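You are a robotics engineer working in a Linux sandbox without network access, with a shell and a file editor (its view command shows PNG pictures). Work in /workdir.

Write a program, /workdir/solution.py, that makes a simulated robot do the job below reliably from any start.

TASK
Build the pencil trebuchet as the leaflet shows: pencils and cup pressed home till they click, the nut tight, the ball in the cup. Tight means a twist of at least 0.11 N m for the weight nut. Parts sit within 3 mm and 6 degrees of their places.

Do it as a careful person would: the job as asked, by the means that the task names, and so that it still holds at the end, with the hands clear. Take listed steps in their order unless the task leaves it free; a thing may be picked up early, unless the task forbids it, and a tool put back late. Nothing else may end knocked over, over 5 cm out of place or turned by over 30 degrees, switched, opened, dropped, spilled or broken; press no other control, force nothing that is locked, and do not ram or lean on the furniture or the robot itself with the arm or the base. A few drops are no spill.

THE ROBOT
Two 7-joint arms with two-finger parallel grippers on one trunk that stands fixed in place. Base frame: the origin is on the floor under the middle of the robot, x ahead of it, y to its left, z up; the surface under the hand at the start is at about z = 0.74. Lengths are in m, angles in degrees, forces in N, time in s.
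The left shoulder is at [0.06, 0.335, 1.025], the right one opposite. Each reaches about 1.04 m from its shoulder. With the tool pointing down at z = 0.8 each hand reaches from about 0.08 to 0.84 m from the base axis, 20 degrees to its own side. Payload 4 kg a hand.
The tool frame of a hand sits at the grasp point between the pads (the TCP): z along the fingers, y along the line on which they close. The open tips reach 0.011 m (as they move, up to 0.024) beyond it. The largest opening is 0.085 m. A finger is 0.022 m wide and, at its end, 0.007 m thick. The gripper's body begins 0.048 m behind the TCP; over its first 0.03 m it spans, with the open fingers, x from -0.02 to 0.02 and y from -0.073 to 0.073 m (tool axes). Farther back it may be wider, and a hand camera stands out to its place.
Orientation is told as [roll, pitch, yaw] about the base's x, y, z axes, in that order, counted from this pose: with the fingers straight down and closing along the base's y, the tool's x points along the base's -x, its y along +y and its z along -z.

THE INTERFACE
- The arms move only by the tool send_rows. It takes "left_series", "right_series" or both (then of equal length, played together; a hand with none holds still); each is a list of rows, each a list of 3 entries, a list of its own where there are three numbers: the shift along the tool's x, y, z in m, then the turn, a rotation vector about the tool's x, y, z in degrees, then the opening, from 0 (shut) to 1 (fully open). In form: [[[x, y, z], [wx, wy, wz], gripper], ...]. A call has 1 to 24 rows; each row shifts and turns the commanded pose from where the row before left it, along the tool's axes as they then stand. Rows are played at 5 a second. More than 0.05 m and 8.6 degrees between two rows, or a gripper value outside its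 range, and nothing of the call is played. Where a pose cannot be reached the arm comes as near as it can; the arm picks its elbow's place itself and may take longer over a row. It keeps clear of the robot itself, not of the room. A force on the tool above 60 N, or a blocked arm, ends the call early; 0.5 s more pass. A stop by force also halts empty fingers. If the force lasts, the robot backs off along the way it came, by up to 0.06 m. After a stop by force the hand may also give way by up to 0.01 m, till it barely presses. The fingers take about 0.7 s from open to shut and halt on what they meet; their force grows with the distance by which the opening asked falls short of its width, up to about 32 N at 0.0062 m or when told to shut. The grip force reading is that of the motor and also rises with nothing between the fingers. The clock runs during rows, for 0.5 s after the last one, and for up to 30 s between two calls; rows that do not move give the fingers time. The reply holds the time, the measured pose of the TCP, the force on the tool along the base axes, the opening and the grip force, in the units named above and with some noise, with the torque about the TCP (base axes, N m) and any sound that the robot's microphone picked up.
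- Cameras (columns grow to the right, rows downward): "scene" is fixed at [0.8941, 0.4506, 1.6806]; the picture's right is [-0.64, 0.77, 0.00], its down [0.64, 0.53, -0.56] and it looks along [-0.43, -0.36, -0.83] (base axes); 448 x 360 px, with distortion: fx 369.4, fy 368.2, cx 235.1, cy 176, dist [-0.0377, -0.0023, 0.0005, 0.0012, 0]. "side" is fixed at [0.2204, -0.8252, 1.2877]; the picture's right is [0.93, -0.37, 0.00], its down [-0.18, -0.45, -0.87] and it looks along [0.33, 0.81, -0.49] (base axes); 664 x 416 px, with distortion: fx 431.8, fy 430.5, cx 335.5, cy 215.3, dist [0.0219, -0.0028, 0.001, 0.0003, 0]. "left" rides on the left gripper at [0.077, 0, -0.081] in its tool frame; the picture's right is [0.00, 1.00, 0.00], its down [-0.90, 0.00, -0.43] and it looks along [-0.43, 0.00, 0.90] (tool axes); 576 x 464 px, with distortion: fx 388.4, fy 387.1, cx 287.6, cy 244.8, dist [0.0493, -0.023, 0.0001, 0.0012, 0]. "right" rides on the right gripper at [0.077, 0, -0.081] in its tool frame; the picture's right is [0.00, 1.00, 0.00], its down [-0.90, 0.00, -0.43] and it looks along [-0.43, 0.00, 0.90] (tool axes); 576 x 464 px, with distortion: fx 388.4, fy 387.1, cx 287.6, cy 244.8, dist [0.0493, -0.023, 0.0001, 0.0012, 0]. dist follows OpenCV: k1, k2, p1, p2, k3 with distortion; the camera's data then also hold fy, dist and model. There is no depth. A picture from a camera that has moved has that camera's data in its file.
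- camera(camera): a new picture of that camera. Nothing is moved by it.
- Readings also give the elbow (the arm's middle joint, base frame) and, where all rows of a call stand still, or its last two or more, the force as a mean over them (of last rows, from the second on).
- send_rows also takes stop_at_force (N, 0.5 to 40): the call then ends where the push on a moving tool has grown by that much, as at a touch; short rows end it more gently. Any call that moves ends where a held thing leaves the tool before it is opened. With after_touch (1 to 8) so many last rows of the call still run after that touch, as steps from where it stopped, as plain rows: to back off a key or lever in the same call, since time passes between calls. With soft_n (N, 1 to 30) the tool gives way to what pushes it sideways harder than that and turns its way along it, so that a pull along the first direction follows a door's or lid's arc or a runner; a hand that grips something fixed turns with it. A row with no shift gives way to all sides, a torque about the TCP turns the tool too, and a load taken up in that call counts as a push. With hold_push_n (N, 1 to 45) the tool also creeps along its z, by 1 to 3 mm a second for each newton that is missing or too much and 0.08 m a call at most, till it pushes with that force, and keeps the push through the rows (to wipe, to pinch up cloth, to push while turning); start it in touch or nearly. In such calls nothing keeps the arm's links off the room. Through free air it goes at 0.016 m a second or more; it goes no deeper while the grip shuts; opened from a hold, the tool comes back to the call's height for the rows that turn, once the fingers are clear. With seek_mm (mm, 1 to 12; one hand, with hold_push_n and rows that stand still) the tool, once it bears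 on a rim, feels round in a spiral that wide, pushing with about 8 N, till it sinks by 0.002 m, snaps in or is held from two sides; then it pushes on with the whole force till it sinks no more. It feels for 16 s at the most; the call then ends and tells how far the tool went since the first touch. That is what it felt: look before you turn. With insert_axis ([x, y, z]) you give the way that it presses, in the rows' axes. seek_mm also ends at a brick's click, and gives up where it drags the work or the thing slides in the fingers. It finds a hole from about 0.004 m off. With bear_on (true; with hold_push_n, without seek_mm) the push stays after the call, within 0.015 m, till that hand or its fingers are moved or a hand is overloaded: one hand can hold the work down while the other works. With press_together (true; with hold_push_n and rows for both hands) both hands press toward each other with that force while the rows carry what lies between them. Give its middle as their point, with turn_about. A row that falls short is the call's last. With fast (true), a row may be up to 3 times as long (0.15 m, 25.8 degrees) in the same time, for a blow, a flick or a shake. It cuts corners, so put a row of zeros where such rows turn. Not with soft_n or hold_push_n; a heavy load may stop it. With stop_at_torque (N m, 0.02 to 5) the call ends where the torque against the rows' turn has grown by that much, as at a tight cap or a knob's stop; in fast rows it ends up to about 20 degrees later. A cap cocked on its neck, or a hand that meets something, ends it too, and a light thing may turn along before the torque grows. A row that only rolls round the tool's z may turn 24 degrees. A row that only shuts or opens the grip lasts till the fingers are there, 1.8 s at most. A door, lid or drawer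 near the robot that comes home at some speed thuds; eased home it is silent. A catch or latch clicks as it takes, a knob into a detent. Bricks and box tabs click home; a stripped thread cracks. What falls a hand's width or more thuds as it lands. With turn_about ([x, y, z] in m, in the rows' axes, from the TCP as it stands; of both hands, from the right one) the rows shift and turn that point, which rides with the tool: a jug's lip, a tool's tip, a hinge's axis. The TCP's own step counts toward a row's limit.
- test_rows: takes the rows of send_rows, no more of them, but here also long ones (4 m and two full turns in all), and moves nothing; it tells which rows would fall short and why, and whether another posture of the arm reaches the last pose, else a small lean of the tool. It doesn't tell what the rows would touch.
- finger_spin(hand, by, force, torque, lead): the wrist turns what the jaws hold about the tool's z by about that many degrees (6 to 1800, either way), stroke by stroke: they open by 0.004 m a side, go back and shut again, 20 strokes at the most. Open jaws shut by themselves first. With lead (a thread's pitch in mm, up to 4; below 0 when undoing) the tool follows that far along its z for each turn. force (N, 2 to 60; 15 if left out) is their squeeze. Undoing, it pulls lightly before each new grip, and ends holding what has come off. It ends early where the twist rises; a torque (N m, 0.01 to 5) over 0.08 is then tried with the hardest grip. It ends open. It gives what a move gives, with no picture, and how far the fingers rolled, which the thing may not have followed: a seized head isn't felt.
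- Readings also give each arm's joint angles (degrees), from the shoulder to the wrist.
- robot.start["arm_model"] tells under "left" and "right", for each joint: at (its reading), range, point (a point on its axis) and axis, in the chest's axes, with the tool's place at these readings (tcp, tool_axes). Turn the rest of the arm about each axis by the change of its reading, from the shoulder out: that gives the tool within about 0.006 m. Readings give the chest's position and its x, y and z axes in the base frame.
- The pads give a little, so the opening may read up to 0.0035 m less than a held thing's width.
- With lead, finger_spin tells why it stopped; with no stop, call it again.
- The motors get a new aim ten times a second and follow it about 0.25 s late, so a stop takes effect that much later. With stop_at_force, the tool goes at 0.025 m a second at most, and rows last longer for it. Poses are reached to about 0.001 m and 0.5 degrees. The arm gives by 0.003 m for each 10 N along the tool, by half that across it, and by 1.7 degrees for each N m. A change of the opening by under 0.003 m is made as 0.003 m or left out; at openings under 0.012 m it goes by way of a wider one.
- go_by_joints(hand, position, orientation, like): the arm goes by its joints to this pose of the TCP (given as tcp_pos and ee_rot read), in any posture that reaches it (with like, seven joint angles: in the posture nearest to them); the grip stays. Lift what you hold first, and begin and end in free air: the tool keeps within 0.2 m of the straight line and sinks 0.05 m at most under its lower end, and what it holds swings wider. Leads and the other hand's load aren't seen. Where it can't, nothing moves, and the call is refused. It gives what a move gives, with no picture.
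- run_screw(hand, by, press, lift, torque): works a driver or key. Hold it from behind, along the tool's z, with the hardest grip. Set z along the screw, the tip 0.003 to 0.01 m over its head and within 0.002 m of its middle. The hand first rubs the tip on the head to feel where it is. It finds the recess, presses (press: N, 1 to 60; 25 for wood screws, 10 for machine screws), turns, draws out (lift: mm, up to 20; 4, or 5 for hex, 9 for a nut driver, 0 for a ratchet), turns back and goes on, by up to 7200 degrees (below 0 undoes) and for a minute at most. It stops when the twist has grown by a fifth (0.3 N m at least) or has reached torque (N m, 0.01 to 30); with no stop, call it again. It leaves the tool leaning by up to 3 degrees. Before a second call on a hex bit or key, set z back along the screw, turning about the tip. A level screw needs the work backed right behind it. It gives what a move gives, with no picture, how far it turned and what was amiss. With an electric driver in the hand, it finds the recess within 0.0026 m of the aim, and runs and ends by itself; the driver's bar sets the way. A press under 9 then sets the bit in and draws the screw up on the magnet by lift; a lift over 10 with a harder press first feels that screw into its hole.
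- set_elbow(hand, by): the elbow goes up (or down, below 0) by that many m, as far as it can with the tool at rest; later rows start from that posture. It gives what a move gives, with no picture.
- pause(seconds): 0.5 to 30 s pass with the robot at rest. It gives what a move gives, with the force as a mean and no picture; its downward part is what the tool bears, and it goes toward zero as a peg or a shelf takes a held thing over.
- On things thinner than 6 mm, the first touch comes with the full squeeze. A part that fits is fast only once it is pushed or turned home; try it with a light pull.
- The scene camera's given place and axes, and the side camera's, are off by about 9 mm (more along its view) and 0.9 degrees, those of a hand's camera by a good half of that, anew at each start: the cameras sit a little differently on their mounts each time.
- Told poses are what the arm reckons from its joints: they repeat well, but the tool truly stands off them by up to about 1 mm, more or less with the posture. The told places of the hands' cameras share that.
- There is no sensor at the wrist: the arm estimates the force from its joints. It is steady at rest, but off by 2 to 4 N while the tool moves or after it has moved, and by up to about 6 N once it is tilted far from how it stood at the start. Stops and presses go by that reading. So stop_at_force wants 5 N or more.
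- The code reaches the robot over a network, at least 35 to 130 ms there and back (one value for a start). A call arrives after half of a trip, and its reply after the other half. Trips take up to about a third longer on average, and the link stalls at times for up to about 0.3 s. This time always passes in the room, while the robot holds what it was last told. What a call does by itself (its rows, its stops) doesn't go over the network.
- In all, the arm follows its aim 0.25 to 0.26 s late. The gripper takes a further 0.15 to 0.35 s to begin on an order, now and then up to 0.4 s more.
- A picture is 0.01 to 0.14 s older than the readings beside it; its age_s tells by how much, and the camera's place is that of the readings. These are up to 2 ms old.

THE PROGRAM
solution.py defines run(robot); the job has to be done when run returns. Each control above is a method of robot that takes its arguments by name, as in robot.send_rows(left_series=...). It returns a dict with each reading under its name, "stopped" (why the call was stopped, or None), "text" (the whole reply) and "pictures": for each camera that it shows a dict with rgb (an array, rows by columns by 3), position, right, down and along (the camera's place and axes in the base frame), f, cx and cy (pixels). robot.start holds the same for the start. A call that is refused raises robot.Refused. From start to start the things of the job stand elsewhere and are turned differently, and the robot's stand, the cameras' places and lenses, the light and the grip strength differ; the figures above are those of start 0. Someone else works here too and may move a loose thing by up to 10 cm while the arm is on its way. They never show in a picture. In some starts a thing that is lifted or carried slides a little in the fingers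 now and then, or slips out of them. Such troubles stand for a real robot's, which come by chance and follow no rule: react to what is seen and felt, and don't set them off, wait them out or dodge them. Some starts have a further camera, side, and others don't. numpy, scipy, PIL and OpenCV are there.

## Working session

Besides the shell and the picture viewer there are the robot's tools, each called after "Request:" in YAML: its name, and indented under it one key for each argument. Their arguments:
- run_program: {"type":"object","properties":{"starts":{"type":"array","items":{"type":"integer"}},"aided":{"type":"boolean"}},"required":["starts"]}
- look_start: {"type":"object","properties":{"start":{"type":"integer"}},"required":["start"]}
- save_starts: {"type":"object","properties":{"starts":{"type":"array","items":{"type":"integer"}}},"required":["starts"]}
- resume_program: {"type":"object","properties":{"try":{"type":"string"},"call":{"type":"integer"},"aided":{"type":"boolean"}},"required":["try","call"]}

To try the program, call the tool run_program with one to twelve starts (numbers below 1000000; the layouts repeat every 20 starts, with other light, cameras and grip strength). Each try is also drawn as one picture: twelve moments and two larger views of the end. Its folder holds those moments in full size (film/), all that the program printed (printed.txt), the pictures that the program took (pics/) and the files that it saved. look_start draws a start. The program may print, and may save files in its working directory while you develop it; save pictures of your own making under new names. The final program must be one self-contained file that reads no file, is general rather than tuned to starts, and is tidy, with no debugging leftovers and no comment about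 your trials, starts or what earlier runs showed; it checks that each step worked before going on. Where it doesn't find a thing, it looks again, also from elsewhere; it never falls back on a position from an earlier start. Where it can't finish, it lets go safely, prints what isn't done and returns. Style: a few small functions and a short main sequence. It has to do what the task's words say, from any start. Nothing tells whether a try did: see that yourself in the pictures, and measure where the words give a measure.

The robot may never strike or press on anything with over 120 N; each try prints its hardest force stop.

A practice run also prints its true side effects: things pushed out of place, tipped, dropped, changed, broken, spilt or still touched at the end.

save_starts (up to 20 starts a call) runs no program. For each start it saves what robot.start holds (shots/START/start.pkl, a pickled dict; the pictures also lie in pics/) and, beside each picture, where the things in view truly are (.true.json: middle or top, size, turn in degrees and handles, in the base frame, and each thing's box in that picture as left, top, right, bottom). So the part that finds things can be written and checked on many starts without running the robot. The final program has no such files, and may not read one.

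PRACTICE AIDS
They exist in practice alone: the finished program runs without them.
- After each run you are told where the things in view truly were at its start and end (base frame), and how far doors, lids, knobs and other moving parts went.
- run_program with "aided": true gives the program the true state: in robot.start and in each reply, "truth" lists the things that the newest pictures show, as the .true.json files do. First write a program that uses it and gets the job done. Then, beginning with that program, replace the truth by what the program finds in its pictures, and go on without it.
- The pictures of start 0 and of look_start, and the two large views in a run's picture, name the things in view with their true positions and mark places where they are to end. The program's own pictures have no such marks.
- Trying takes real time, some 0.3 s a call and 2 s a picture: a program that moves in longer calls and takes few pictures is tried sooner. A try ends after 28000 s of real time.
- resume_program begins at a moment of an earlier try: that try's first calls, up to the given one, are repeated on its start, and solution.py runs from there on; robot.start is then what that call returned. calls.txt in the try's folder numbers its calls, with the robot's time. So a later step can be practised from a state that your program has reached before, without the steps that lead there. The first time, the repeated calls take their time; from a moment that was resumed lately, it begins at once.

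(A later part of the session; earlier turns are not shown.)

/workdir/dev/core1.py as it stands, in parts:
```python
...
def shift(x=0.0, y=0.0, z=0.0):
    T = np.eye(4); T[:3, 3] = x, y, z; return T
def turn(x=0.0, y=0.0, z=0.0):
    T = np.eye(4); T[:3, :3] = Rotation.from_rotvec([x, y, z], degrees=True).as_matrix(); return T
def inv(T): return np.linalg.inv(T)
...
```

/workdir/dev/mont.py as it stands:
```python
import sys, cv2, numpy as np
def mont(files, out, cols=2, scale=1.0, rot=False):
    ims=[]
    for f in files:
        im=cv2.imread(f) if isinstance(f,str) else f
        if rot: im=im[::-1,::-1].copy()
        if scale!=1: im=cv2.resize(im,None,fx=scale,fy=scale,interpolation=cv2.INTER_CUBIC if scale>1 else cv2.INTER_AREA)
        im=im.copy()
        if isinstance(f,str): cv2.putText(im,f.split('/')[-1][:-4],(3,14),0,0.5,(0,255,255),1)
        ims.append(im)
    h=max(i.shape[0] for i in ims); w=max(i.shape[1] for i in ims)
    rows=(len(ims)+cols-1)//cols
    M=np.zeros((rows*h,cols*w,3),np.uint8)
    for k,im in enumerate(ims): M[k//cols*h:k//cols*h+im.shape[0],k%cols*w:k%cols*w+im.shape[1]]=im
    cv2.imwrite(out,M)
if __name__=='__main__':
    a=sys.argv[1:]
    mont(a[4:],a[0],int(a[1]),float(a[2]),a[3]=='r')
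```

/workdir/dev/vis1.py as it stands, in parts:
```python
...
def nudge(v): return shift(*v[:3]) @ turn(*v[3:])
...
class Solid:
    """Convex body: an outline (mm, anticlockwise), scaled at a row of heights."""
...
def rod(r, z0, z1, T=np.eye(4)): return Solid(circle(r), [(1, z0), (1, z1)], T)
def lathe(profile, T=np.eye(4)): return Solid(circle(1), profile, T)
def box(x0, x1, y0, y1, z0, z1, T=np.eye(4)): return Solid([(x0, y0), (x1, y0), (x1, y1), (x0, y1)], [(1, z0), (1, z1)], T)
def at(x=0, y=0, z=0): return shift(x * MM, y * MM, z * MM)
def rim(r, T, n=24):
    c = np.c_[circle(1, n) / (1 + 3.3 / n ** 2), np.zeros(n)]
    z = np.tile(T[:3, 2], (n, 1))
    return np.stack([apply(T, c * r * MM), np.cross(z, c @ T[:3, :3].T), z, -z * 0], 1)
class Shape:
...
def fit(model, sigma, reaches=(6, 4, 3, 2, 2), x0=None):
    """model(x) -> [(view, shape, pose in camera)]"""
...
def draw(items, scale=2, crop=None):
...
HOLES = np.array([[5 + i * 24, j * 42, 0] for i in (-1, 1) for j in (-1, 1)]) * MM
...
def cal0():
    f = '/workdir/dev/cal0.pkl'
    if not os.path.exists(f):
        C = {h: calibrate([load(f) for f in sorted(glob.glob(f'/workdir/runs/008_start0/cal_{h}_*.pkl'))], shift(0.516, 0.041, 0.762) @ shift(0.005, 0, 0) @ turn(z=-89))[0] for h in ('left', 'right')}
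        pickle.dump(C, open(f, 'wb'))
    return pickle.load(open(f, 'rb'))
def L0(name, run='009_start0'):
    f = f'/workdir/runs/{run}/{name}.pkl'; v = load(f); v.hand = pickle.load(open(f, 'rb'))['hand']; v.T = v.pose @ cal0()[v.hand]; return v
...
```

View /workdir/pics/m1.png

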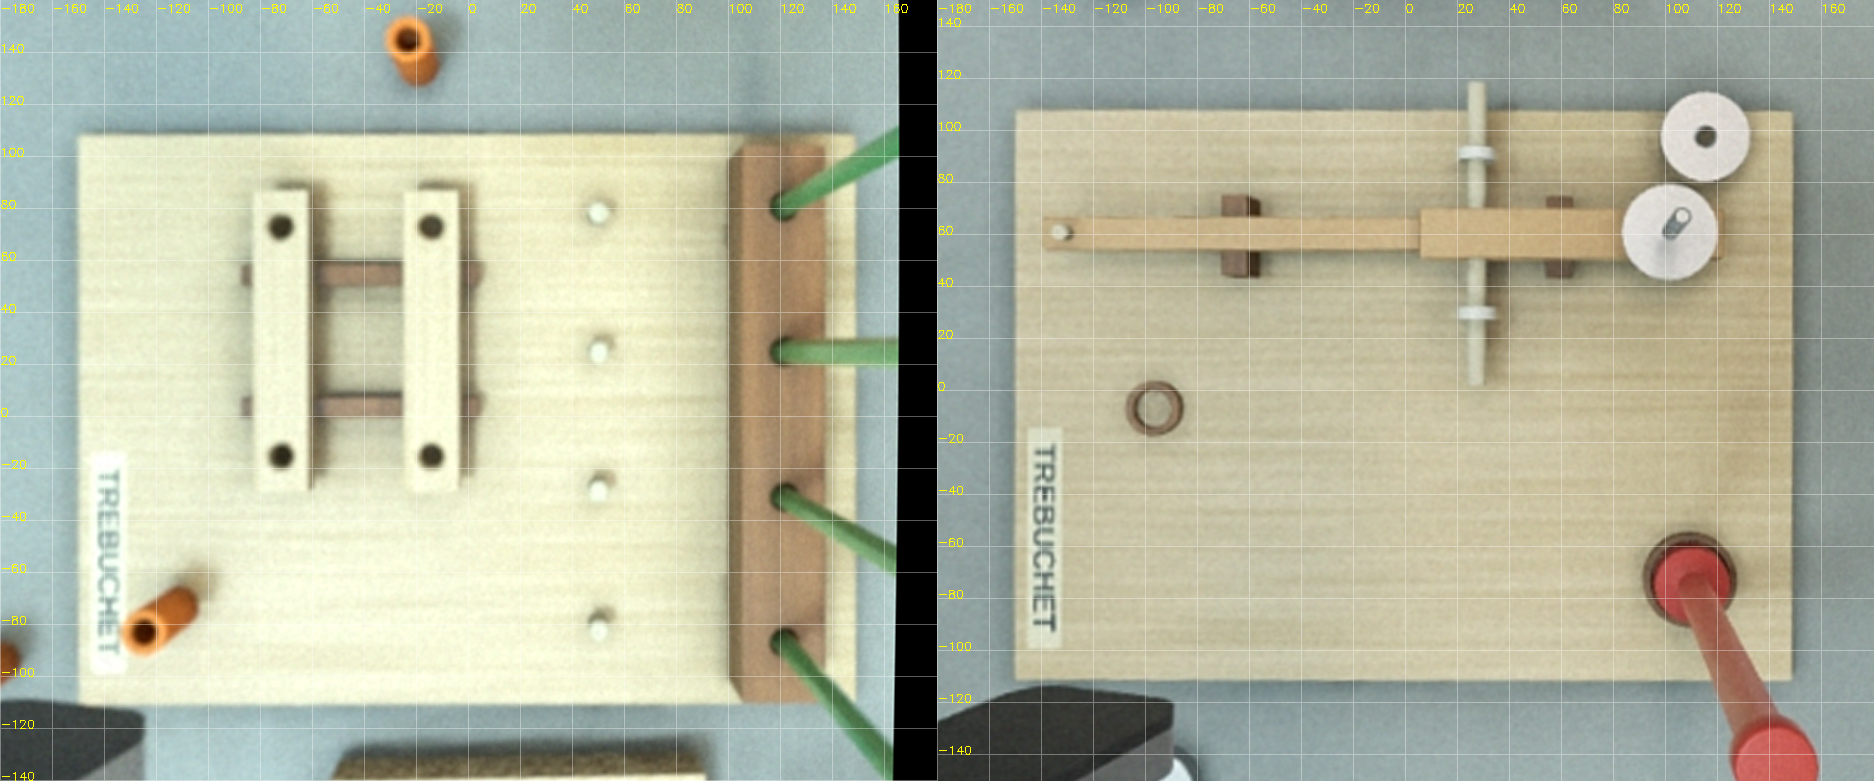

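View /workdir/pics/m2.png

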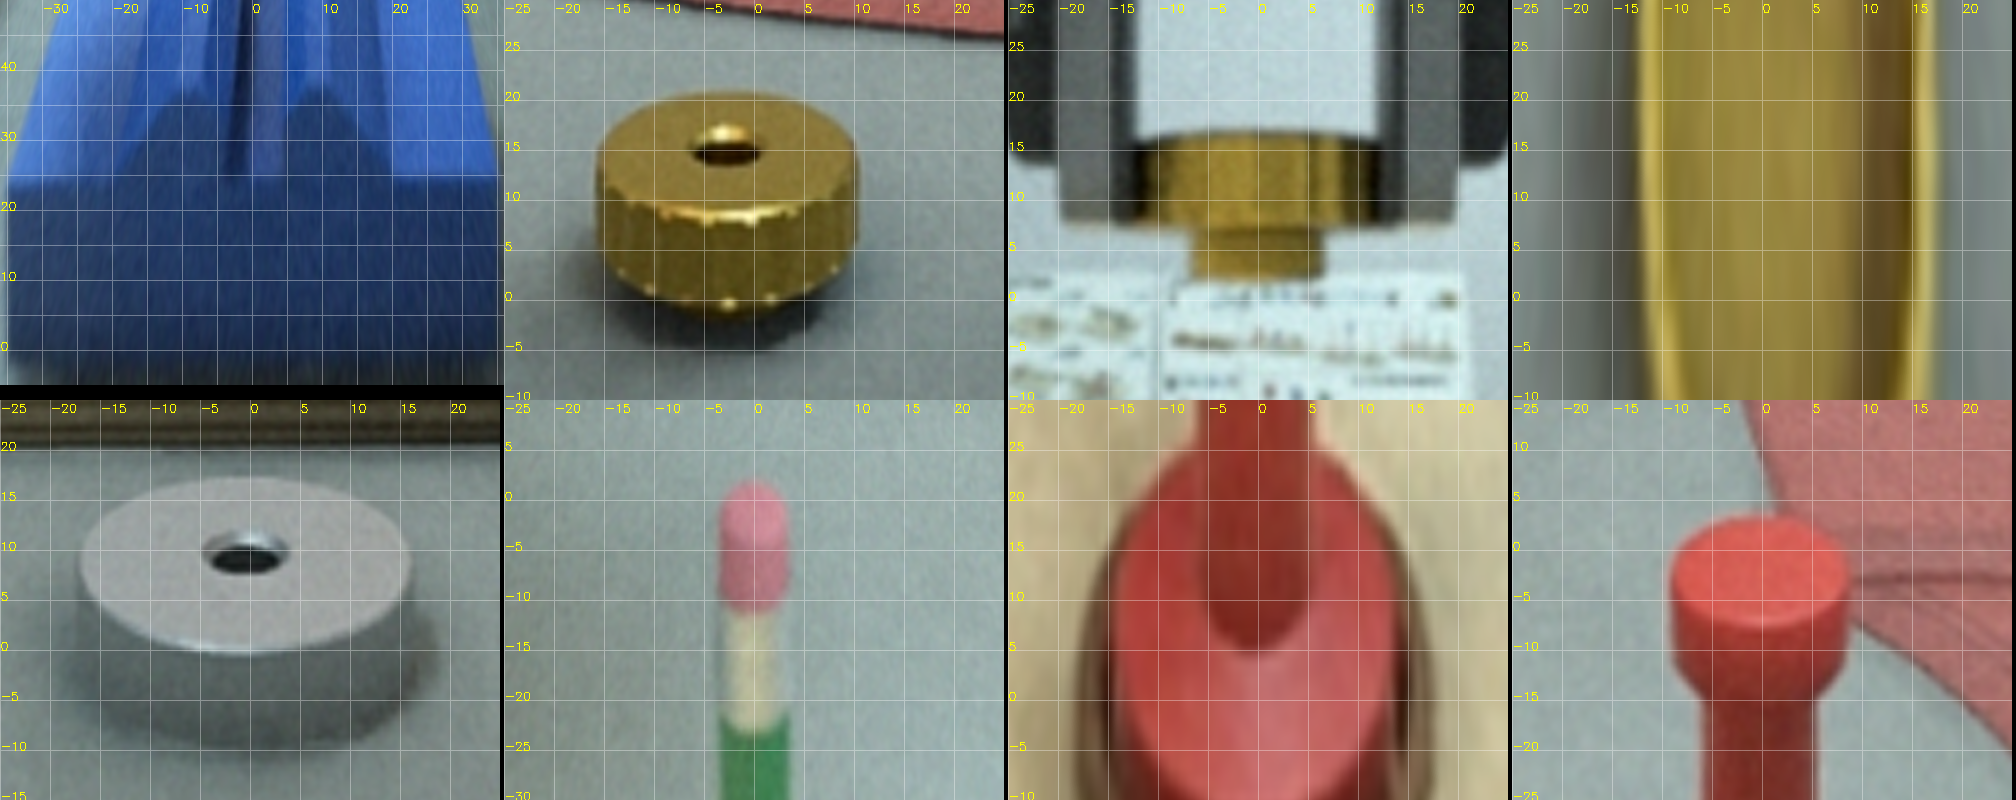

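```bash
cd /workdir; cat > dev/t_dim.py <<'EOF'
from vis1 import *
from mont import mont
import sys
def hand_cover(w):
    w=w*1000; t=11+np.sqrt(57.15**2-(37-(85-w)/2)**2)-43.55
    return Shape([box(-11,11,w/2,w/2+7.5,t-38,t,turn(z=a)) for a in(0,180)]+[box(-11,11,w/2+7,w/2+14,t-60,t-5,turn(z=a)) for a in(0,180)]+[box(-17,17,w/2+2,75,-70,t-36,turn(z=a)) for a in(0,180)])
def LV(n,run='009_start0'):
    v=L0(n,run); v.covers=[(hand_cover(v.width),inv(cal0()[v.hand]),0.001)]; return v
def dims(name,build,d0,T,views,ps=(.003,.003,.001,.3,.3,2),crop=300,scale=3,ds=1.0,reaches=(8,6,4,3,2,2,2)):
    keys=list(d0); V=[LV(n) if isinstance(n,str) else n for n in views]; cache={}
    def model(x):
        k=tuple(x[6:])
        if k not in cache: cache[k]=build(**{k:d0[k]+x[6+i] for i,k in enumerate(keys)})
        return [(v,cache[k],inv(v.T)@T@nudge(x[:6])) for v in V]
    x0,_,_=fit(lambda x:model(np.r_[x,np.zeros(len(keys))]),ps,reaches[:4])
    x,q,(r,w,sd)=fit(model,list(ps)+[ds]*len(keys),reaches[3:],np.r_[x0,np.zeros(len(keys))])
    print(name,((T@nudge(x[:6]))[:3,3]*1000).round(1),x[3:6].round(1),'q',round(q,2),{k:round(float(d0[k]+x[6+i]),1) for i,k in enumerate(keys)})
    return [draw([m],scale,crop) for m in model(x)]
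def block(L,W,H,px,P,pw,sx,nr,nz,top):
    side=turn(x=90)
    S=[box(-L,L,-W,W,0,H)]
    for a in (0,180): S.append(Solid([(nr,H),(sx,H),(px+top,P),(px,P),(nr,nz)],[(1,-W),(1,W)],turn(z=a)@side))
    return Shape(S)
def brace(L,W,H,r,d): return Shape([box(-L,L,-W,W,-H,0)],[rim(r,at(s*42,0,d)) for s in(-1,1)])
def tube(R,H,r,d): return Shape([rod(R,0,H)],[rim(r,at(0,0,H+d))])
def nut(R,H,h,r,d): return Shape([rod(R,h,H),rod(6.8,0,h)],[rim(r,at(0,0,H+d))])
def pencil(R,r,c,e,f): return Shape([lathe([(R,-175),(R,-c),(r,0)])],[])
def prop(R,h1,h2,r,h3,h4,Rt,H): return Shape([lathe([(R,0),(R,h1),(r+2,h2)]),rod(r,h2,h3),lathe([(r+.5,h3),(Rt,h4),(Rt,H)])])
def arm(x0,x1,W,z0,z1,x2,w,t0,t1,ar,al,cy,ct,cr,sx,dr,dz,sr,sh,px,pr,ph):
    ax=turn(x=90)
    return Shape([box(x0,x1,-W,W,z0,z1),box(x2,x0,-w,w,t0,t1),rod(ar,-al,al,ax),rod(cr,cy-ct,cy+ct,ax),rod(cr,-cy-ct,-cy+ct,ax),rod(dr,z1,dz,at(sx)),rod(sr,dz,sh,at(sx)),rod(pr,t1,ph,at(px))])
def ltray(rx0,rx1,ry,rh,ph,px,pr,kx0,kx1,ky1,ky0,kh,kw): 
    return Shape([box(-150,150,-110,110,-9,0),box(rx0,rx1,-ry,ry,0,rh)]+[rod(pr,0,ph,at(px,y)) for y in(-78,-26,26,78)]+[box(kx0,kx1,y-kw,y+kw,0,kh) for y in(ky0,ky1)],[rim(5,at(115,y,rh)) for y in(-78,-26,26,78)])
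def rtray(ax,ah,bx,bh,w,l,rx,ry,rr,rh,pr,ph):
    return Shape([box(-150,150,-110,110,-9,0),box(ax-w,ax+w,57-l,57+l,0,ah),box(bx-w,bx+w,57-l,57+l,0,bh),rod(rr,0,rh,at(rx,ry)),rod(pr,0,ph,at(110,-73))])
def base(sx,sr,r,d): return Shape([box(-125,125,-70,70,-22,0)],[rim(r,shift(*h)@at(z=d)) for h in HOLES]+[rim(sr,at(sx))])
if __name__=='__main__':
    I=[]
    I+=dims('block',block,dict(L=35,W=9,H=25.5,px=8,P=38.5,pw=0,sx=20,nr=3.6,nz=31,top=3),shift(.652,.129,.74)@turn(z=4),['block_left_0','block_left_1','block_left_2','block_left_3'],crop=400,scale=2)[:3]
    I+=dims('brace',brace,dict(L=55,W=10,H=11,r=4.7,d=-.5),shift(.433,.328,.768)@turn(z=90),[f'brace_left_{k}' for k in range(4)],crop=400,scale=2)[:2]
    I+=dims('grip',tube,dict(R=7.8,H=34,r=4.6,d=0),shift(.34,.142,.74),[f'grip_left_{k}' for k in range(3)],crop=400)[:2]
    I+=dims('weight',tube,dict(R=16.5,H=9,r=3.7,d=-1),shift(.403,-.407,.74),[f'weight_right_{k}' for k in range(3)],crop=400)[:2]
    I+=dims('nut',nut,dict(R=13,H=14.5,h=5,r=3.3,d=-.7),shift(.573,-.469,.74),[f'nut_right_{k}' for k in range(3)],crop=400)[:1]
    I+=dims('cup',tube,dict(R=15,H=18,r=13,d=0),shift(.766,-.295,.74),[f'cup_right_{k}' for k in range(3)],crop=400)[:1]
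    I+=dims('pencil',pencil,dict(R=3.6,r=2.4,c=1.5,e=0,f=0),shift(.615,.326,.926),[f'ptop_left_{k}' for k in range(3)]+[f'pencils_left_{k}' for k in range(3)],ps=(.003,.003,.001,1,1,.1),crop=400,scale=1)[:1]
    I+=dims('prop',prop,dict(R=14,h1=9,h2=14,r=5.7,h3=157,h4=163,Rt=9,H=171),shift(.61,-.323,.749),[f'prop_right_{k}' for k in range(3)],crop=400,scale=1)[:1]
    I+=dims('arm',arm,dict(x0=-20,x1=89,W=9,z0=-6,z1=6,x2=-159,w=6,t0=-3,t1=3,ar=3,al=55,cy=29,ct=2,cr=7,sx=70,dr=17,dz=9,sr=3,sh=54,px=-150,pr=3,ph=8),shift(.53,-.193,.766),[f'armW_right_{k}' for k in range(4)]+[f'armC_right_{k}' for k in range(4)],crop=400,scale=1.5)[3:7:3]
    mont(I,'/workdir/pics/m1.png',5)
    dims('ltray',ltray,dict(rx0=100,rx1=130,ry=100,rh=22,ph=10,px=50,pr=3.5,kx0=-83,kx1=7,ky1=53,ky0=3,kh=8,kw=4),shift(.5,.3,.749),[f'brace_left_{k}' for k in range(6)]+[f'pencils_left_{k}' for k in range(3)])
    dims('rtray',rtray,dict(ax=58,ah=11,bx=-60,bh=14,w=5,l=15,rx=-96,ry=-7,rr=11,rh=4,pr=17.5,ph=4),shift(.5,-.25,.749),[f'arm_right_{k}' for k in range(3)]+[f'armC_right_{k}' for k in range(4)]+[f'armW_right_{k}' for k in range(4)])
    dims('base',base,dict(sx=75,sr=15,r=4,d=-1),shift(.521,.041,.762)@turn(z=-89),[LV(f'cal_right_{k:02d}','008_start0') for k in range(11)])
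EOF
cd dev; time python3 t_dim.py
```

```text
block [652.  129.6 740.2] [ 0.   0.1 -0.3] q 0.73 {'L': 34.9, 'W': 8.9, 'H': 25.4, 'px': 7.5, 'P': 38.5, 'pw': 0.0, 'sx': 19.6, 'nr': 4.0, 'nz': 31.6, 'top': 3.5}
brace [432.6 328.5 767.6] [0.1 0.1 0.1] q 0.7 {'L': 54.8, 'W': 9.9, 'H': 10.6, 'r': 4.4, 'd': -1.1}
grip [340.4 142.1 740.2] [ 0.1  0.  -0. ] q 0.88 {'R': 7.9, 'H': 33.2, 'r': 4.5, 'd': -0.6}
weight [ 402.2 -406.   739.5] [0.1 0.  0.1] q 0.68 {'R': 16.7, 'H': 9.6, 'r': 3.7, 'd': -1.1}
nut [ 572.4 -469.1  740. ] [ 0.  -0.   0.1] q 0.13 {'R': 13.2, 'H': 14.3, 'h': 5.2, 'r': 3.3, 'd': -0.9}
cup [ 766.  -299.3  740. ] [-0.   0.   0.1] q 0.67 {'R': 14.2, 'H': 17.8, 'r': 14.2, 'd': -0.0}
pencil [614.6 324.7 925.4] [ 0.  -0.1 -0. ] q 0.58 {'R': 3.4, 'r': 3.2, 'c': 0.1, 'e': 0.0, 'f': 0.0}
prop [ 609.6 -322.3  749.7] [-0.1 -0.1 -0.3] q 0.7 {'R': 13.7, 'h1': 9.9, 'h2': 14.2, 'r': 5.6, 'h3': 157.3, 'h4': 163.0, 'Rt': 8.8, 'H': 170.2}
arm [ 529.3 -192.5  766.7] [ 0.   0.1 -0. ] q 0.7 {'x0': -19.9, 'x1': 89.6, 'W': 8.8, 'z0': -5.5, 'z1': 5.7, 'x2': -157.9, 'w': 5.8, 't0': -2.6, 't1': 2.6, 'ar': 3.3, 'al': 55.0, 'cy': 29.0, 'ct': 2.1, 'cr': 6.9, 'sx': 69.9, 'dr': 16.9, 'dz': 9.1, 'sr': 2.9, 'sh': 54.4, 'px': -149.1, 'pr': 2.9, 'ph': 7.8}
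ltray [499.4 298.5 748.2] [ 0.1 -0.1  0. ] q 0.64 {'rx0': 100.3, 'rx1': 130.1, 'ry': 100.0, 'rh': 26.2, 'ph': 11.4, 'px': 50.0, 'pr': 3.4, 'kx0': -84.5, 'kx1': 6.1, 'ky1': 54.8, 'ky0': 5.0, 'kh': 8.4, 'kw': 3.9}
rtray [ 499.2 -252.5  748.3] [ 0.2  0.1 -0.1] q 0.56 {'ax': 59.6, 'ah': 11.0, 'bx': -60.0, 'bh': 15.0, 'w': 4.9, 'l': 16.2, 'rx': -95.2, 'ry': -4.7, 'rr': 10.5, 'rh': 4.1, 'pr': 17.3, 'ph': 4.3}
base [520.1  41.1 761.5] [-0.1 -0.  -0.1] q 0.66 {'sx': 74.4, 'sr': 14.6, 'r': 4.0, 'd': -0.7}
real	0m7.728s
user	0m8.599s
sys	0m0.609s
```

View /workdir/pics/m1.png

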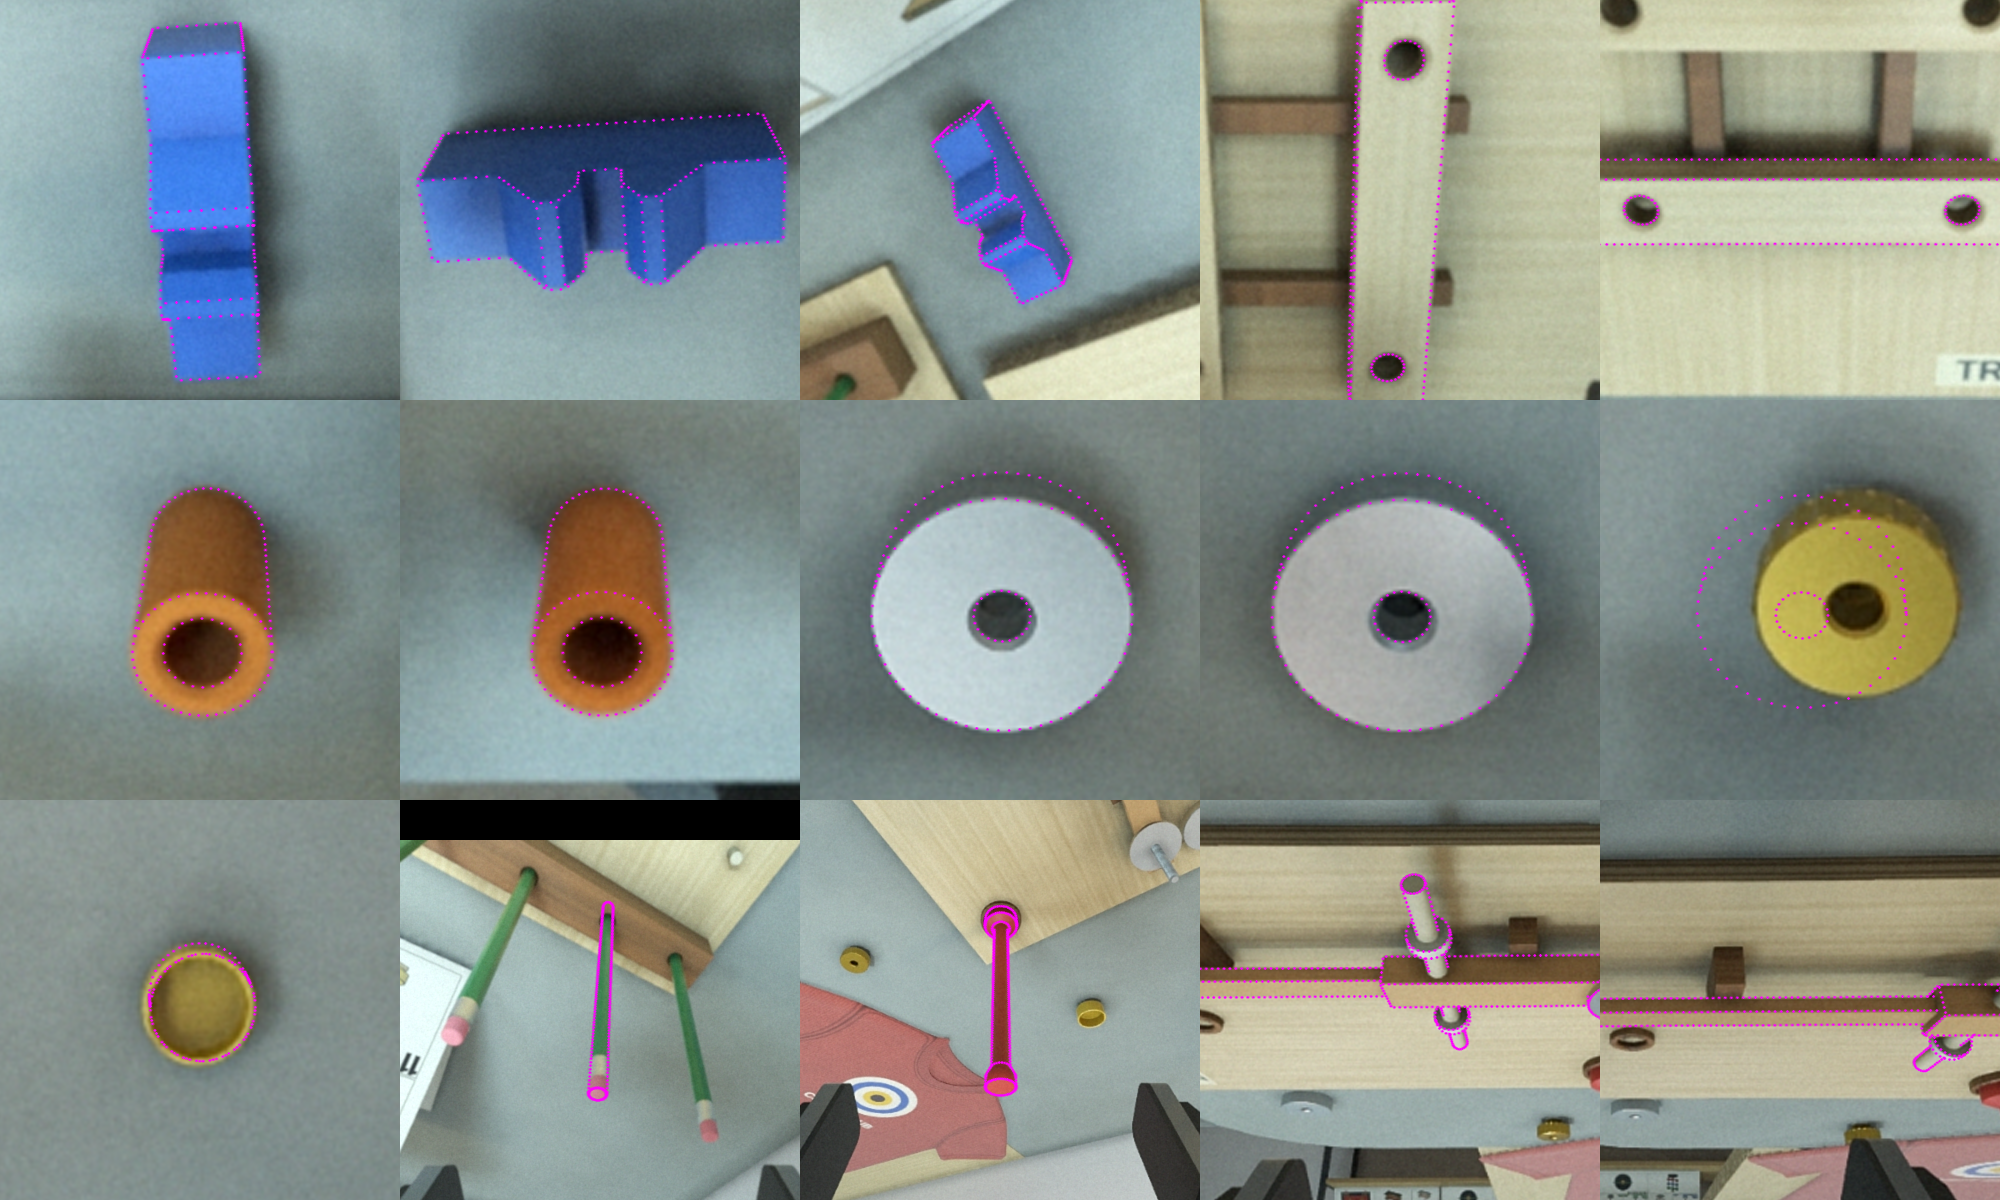

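```bash
cd /workdir; ls -la . dev; cat dev/core1.py
```

```text
.:
total 36
drwxr-xr-x  7 agent agent 4096 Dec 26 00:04 .
drwxr-xr-x 22 root  root  4096 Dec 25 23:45 ..
drwxr-xr-x  2 agent agent 4096 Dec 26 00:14 dev
drwxr-xr-x  2 agent agent 4096 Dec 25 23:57 pics
drwxr-xr-x 12 agent agent 4096 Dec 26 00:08 runs
drwxr-xr-x 42 agent agent 4096 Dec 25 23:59 shots
-rw-r--r--  1 agent agent 7088 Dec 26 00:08 solution.py
drwxr-xr-x  3 agent agent 4096 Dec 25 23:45 start0

dev:
total 60
drwxr-xr-x 2 agent agent  4096 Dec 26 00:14 .
drwxr-xr-x 7 agent agent  4096 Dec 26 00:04 ..
-rw-r--r-- 1 agent agent   457 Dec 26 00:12 cal0.pkl
-rw-r--r-- 1 agent agent  4149 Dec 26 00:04 core1.py
-rw-r--r-- 1 agent agent  2913 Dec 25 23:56 lib0.py
-rw-r--r-- 1 agent agent   830 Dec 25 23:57 mont.py
-rw-r--r-- 1 agent agent  1220 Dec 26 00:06 t_cal.py
-rw-r--r-- 1 agent agent  4899 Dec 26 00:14 t_dim.py
-rw-r--r-- 1 agent agent  1264 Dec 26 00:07 t_fing.py
-rw-r--r-- 1 agent agent  1024 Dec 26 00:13 t_m.py
-rw-r--r-- 1 agent agent 11078 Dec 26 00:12 vis1.py
import numpy as np, cv2, pickle, time
from scipy.spatial.transform import Rotation
UP = np.array([0.0, 0.0, 1.0])
DOWN = np.diag([-1.0, 1.0, -1.0, 1.0])
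def unit(v): return np.asarray(v, float) / (np.linalg.norm(v, axis=-1, keepdims=True) + 1e-12)
def shift(x=0.0, y=0.0, z=0.0):
    T = np.eye(4); T[:3, 3] = x, y, z; return T
def turn(x=0.0, y=0.0, z=0.0):
    T = np.eye(4); T[:3, :3] = Rotation.from_rotvec([x, y, z], degrees=True).as_matrix(); return T
def inv(T): return np.linalg.inv(T)
def apply(T, P): return np.asarray(P) @ T[:3, :3].T + T[:3, 3]
def rotvec(T): return Rotation.from_matrix(T[:3, :3]).as_rotvec(degrees=True)
def tool(p, yaw=0.0, pitch=0.0, roll=0.0): return shift(*p) @ turn(z=yaw) @ turn(y=pitch) @ turn(x=roll) @ DOWN
CAM = shift(0.077, 0, -0.081) @ turn(y=-25.4) @ turn(z=90)
class Hand:
    def __init__(s, robot, name):
        s.robot, s.name = robot, name
        s.read(robot.start); s.aim = s.pose.copy(); s.opening = min(1.0, s.width / 0.085) * 0.085
        s.shoulder = np.array([0.06, 0.335 if name == 'left' else -0.335, 1.025])
    def read(s, r):
        s.reply = r
        roll, pitch, yaw = r[s.name + '_ee_rot']
        s.pose = tool(r[s.name + '_tcp_pos'], yaw, pitch, roll)
        s.width = r[s.name + '_grip_width']; s.force = np.array(r[s.name + '_ft_force']); s.q = r[s.name + '_joint angles']
        return r
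    def wrist(s, T):
        z = T[:3, 2]; d = T[:3, 3] - 0.31 * z - s.shoulder; L = np.linalg.norm(d); u = d / L
        a = min((0.421**2 - 0.314**2 + L * L) / (2 * L), 0.421)
        f = unit(d - a * u - np.sqrt(0.421**2 - a * a) * unit(UP - u[2] * u))
        return L, np.degrees(np.arccos(f @ z)), np.degrees(np.arctan2(f @ T[:3, 1], f @ T[:3, 0]))
    def line(s, A, B, step=0.04, deg=8.0):
        za, zb = A[:3, 2], B[:3, 2]
        swing = A[:3, :3].T @ unit(np.cross(za, zb)) * np.degrees(np.arccos(np.clip(za @ zb, -1, 1)))
        twist = rotvec(inv(A @ turn(*swing)) @ B)[2]
        best = None
        for tw in (twist, twist - 360 * np.sign(twist)):
            n = int(np.ceil(max(1e-6, np.linalg.norm(B[:3, 3] - A[:3, 3]) / step, np.hypot(np.linalg.norm(swing), tw) / deg)))
            P = [shift(*(B[:3, 3] - A[:3, 3]) * k) @ A @ turn(*swing * k) @ turn(z=tw * k) for k in np.arange(n + 1) / n]
            m = np.abs(np.unwrap([s.wrist(T)[2] for T in P], period=360)).max()
            if best is None or m < best[0] - 1 and best[0] > 178: best = m, P[1:]
        return best[1]
    def play(s, poses, opening=None, **kw):
        if opening is not None: s.opening = opening
        for i in range(0, len(poses), 24):
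            rows = []
            for T in poses[i:i + 24]:
                D = inv(s.aim) @ T; s.aim = T
                rows.append([D[:3, 3].tolist(), rotvec(D).tolist(), float(np.clip(s.opening / 0.085, 0, 1))])
            r = s.read(s.robot.send_rows(**{s.name + '_series': rows}, **kw))
            if r['stopped'] or 'out of reach' in r['text'] or np.linalg.norm(s.pose[:3, 3] - s.aim[:3, 3]) > 0.01:
                print('SHORT', s.name, np.round(s.aim[:3, 3], 4), s.pose[:3, 3], r['stopped'], [l for l in r['text'].split('\n') if 'reach' in l]); s.aim = s.pose.copy(); return False
        return True
    def move(s, T, step=0.04, opening=None, **kw): return s.play(s.line(s.aim, T, step), opening, **kw)
    def fly(s, T, z=1.03):
        a, b = s.aim.copy(), T.copy(); a[2, 3] = max(a[2, 3], z); b[2, 3] = max(b[2, 3], z)
        return s.play(s.line(s.aim, a) + s.line(a, b) + s.line(b, T))
    def grip(s, w): return s.play([s.aim], w)
    def shot(s, name):
        s.read(s.robot.pause(seconds=0.5))
        r = s.robot.camera(camera=s.name); pic = dict(r['pictures'][s.name])
        cv2.imwrite(name + '.png', pic.pop('rgb')[..., ::-1])
        pic.update(pose=s.pose, width=s.width, q=s.q, hand=s.name)
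        pickle.dump(pic, open(name + '.pkl', 'wb'))
    def view(s, target, dist, yaw, pitch=0, roll=0):
        T = tool([0, 0, 0], yaw, pitch, roll); C = T @ CAM
        return shift(*(np.array(target) - C[:3, 2] * dist - C[:3, 3])) @ T
def tr(robot, name): return [t for t in robot.start['truth'] if t['name'] == name]
```

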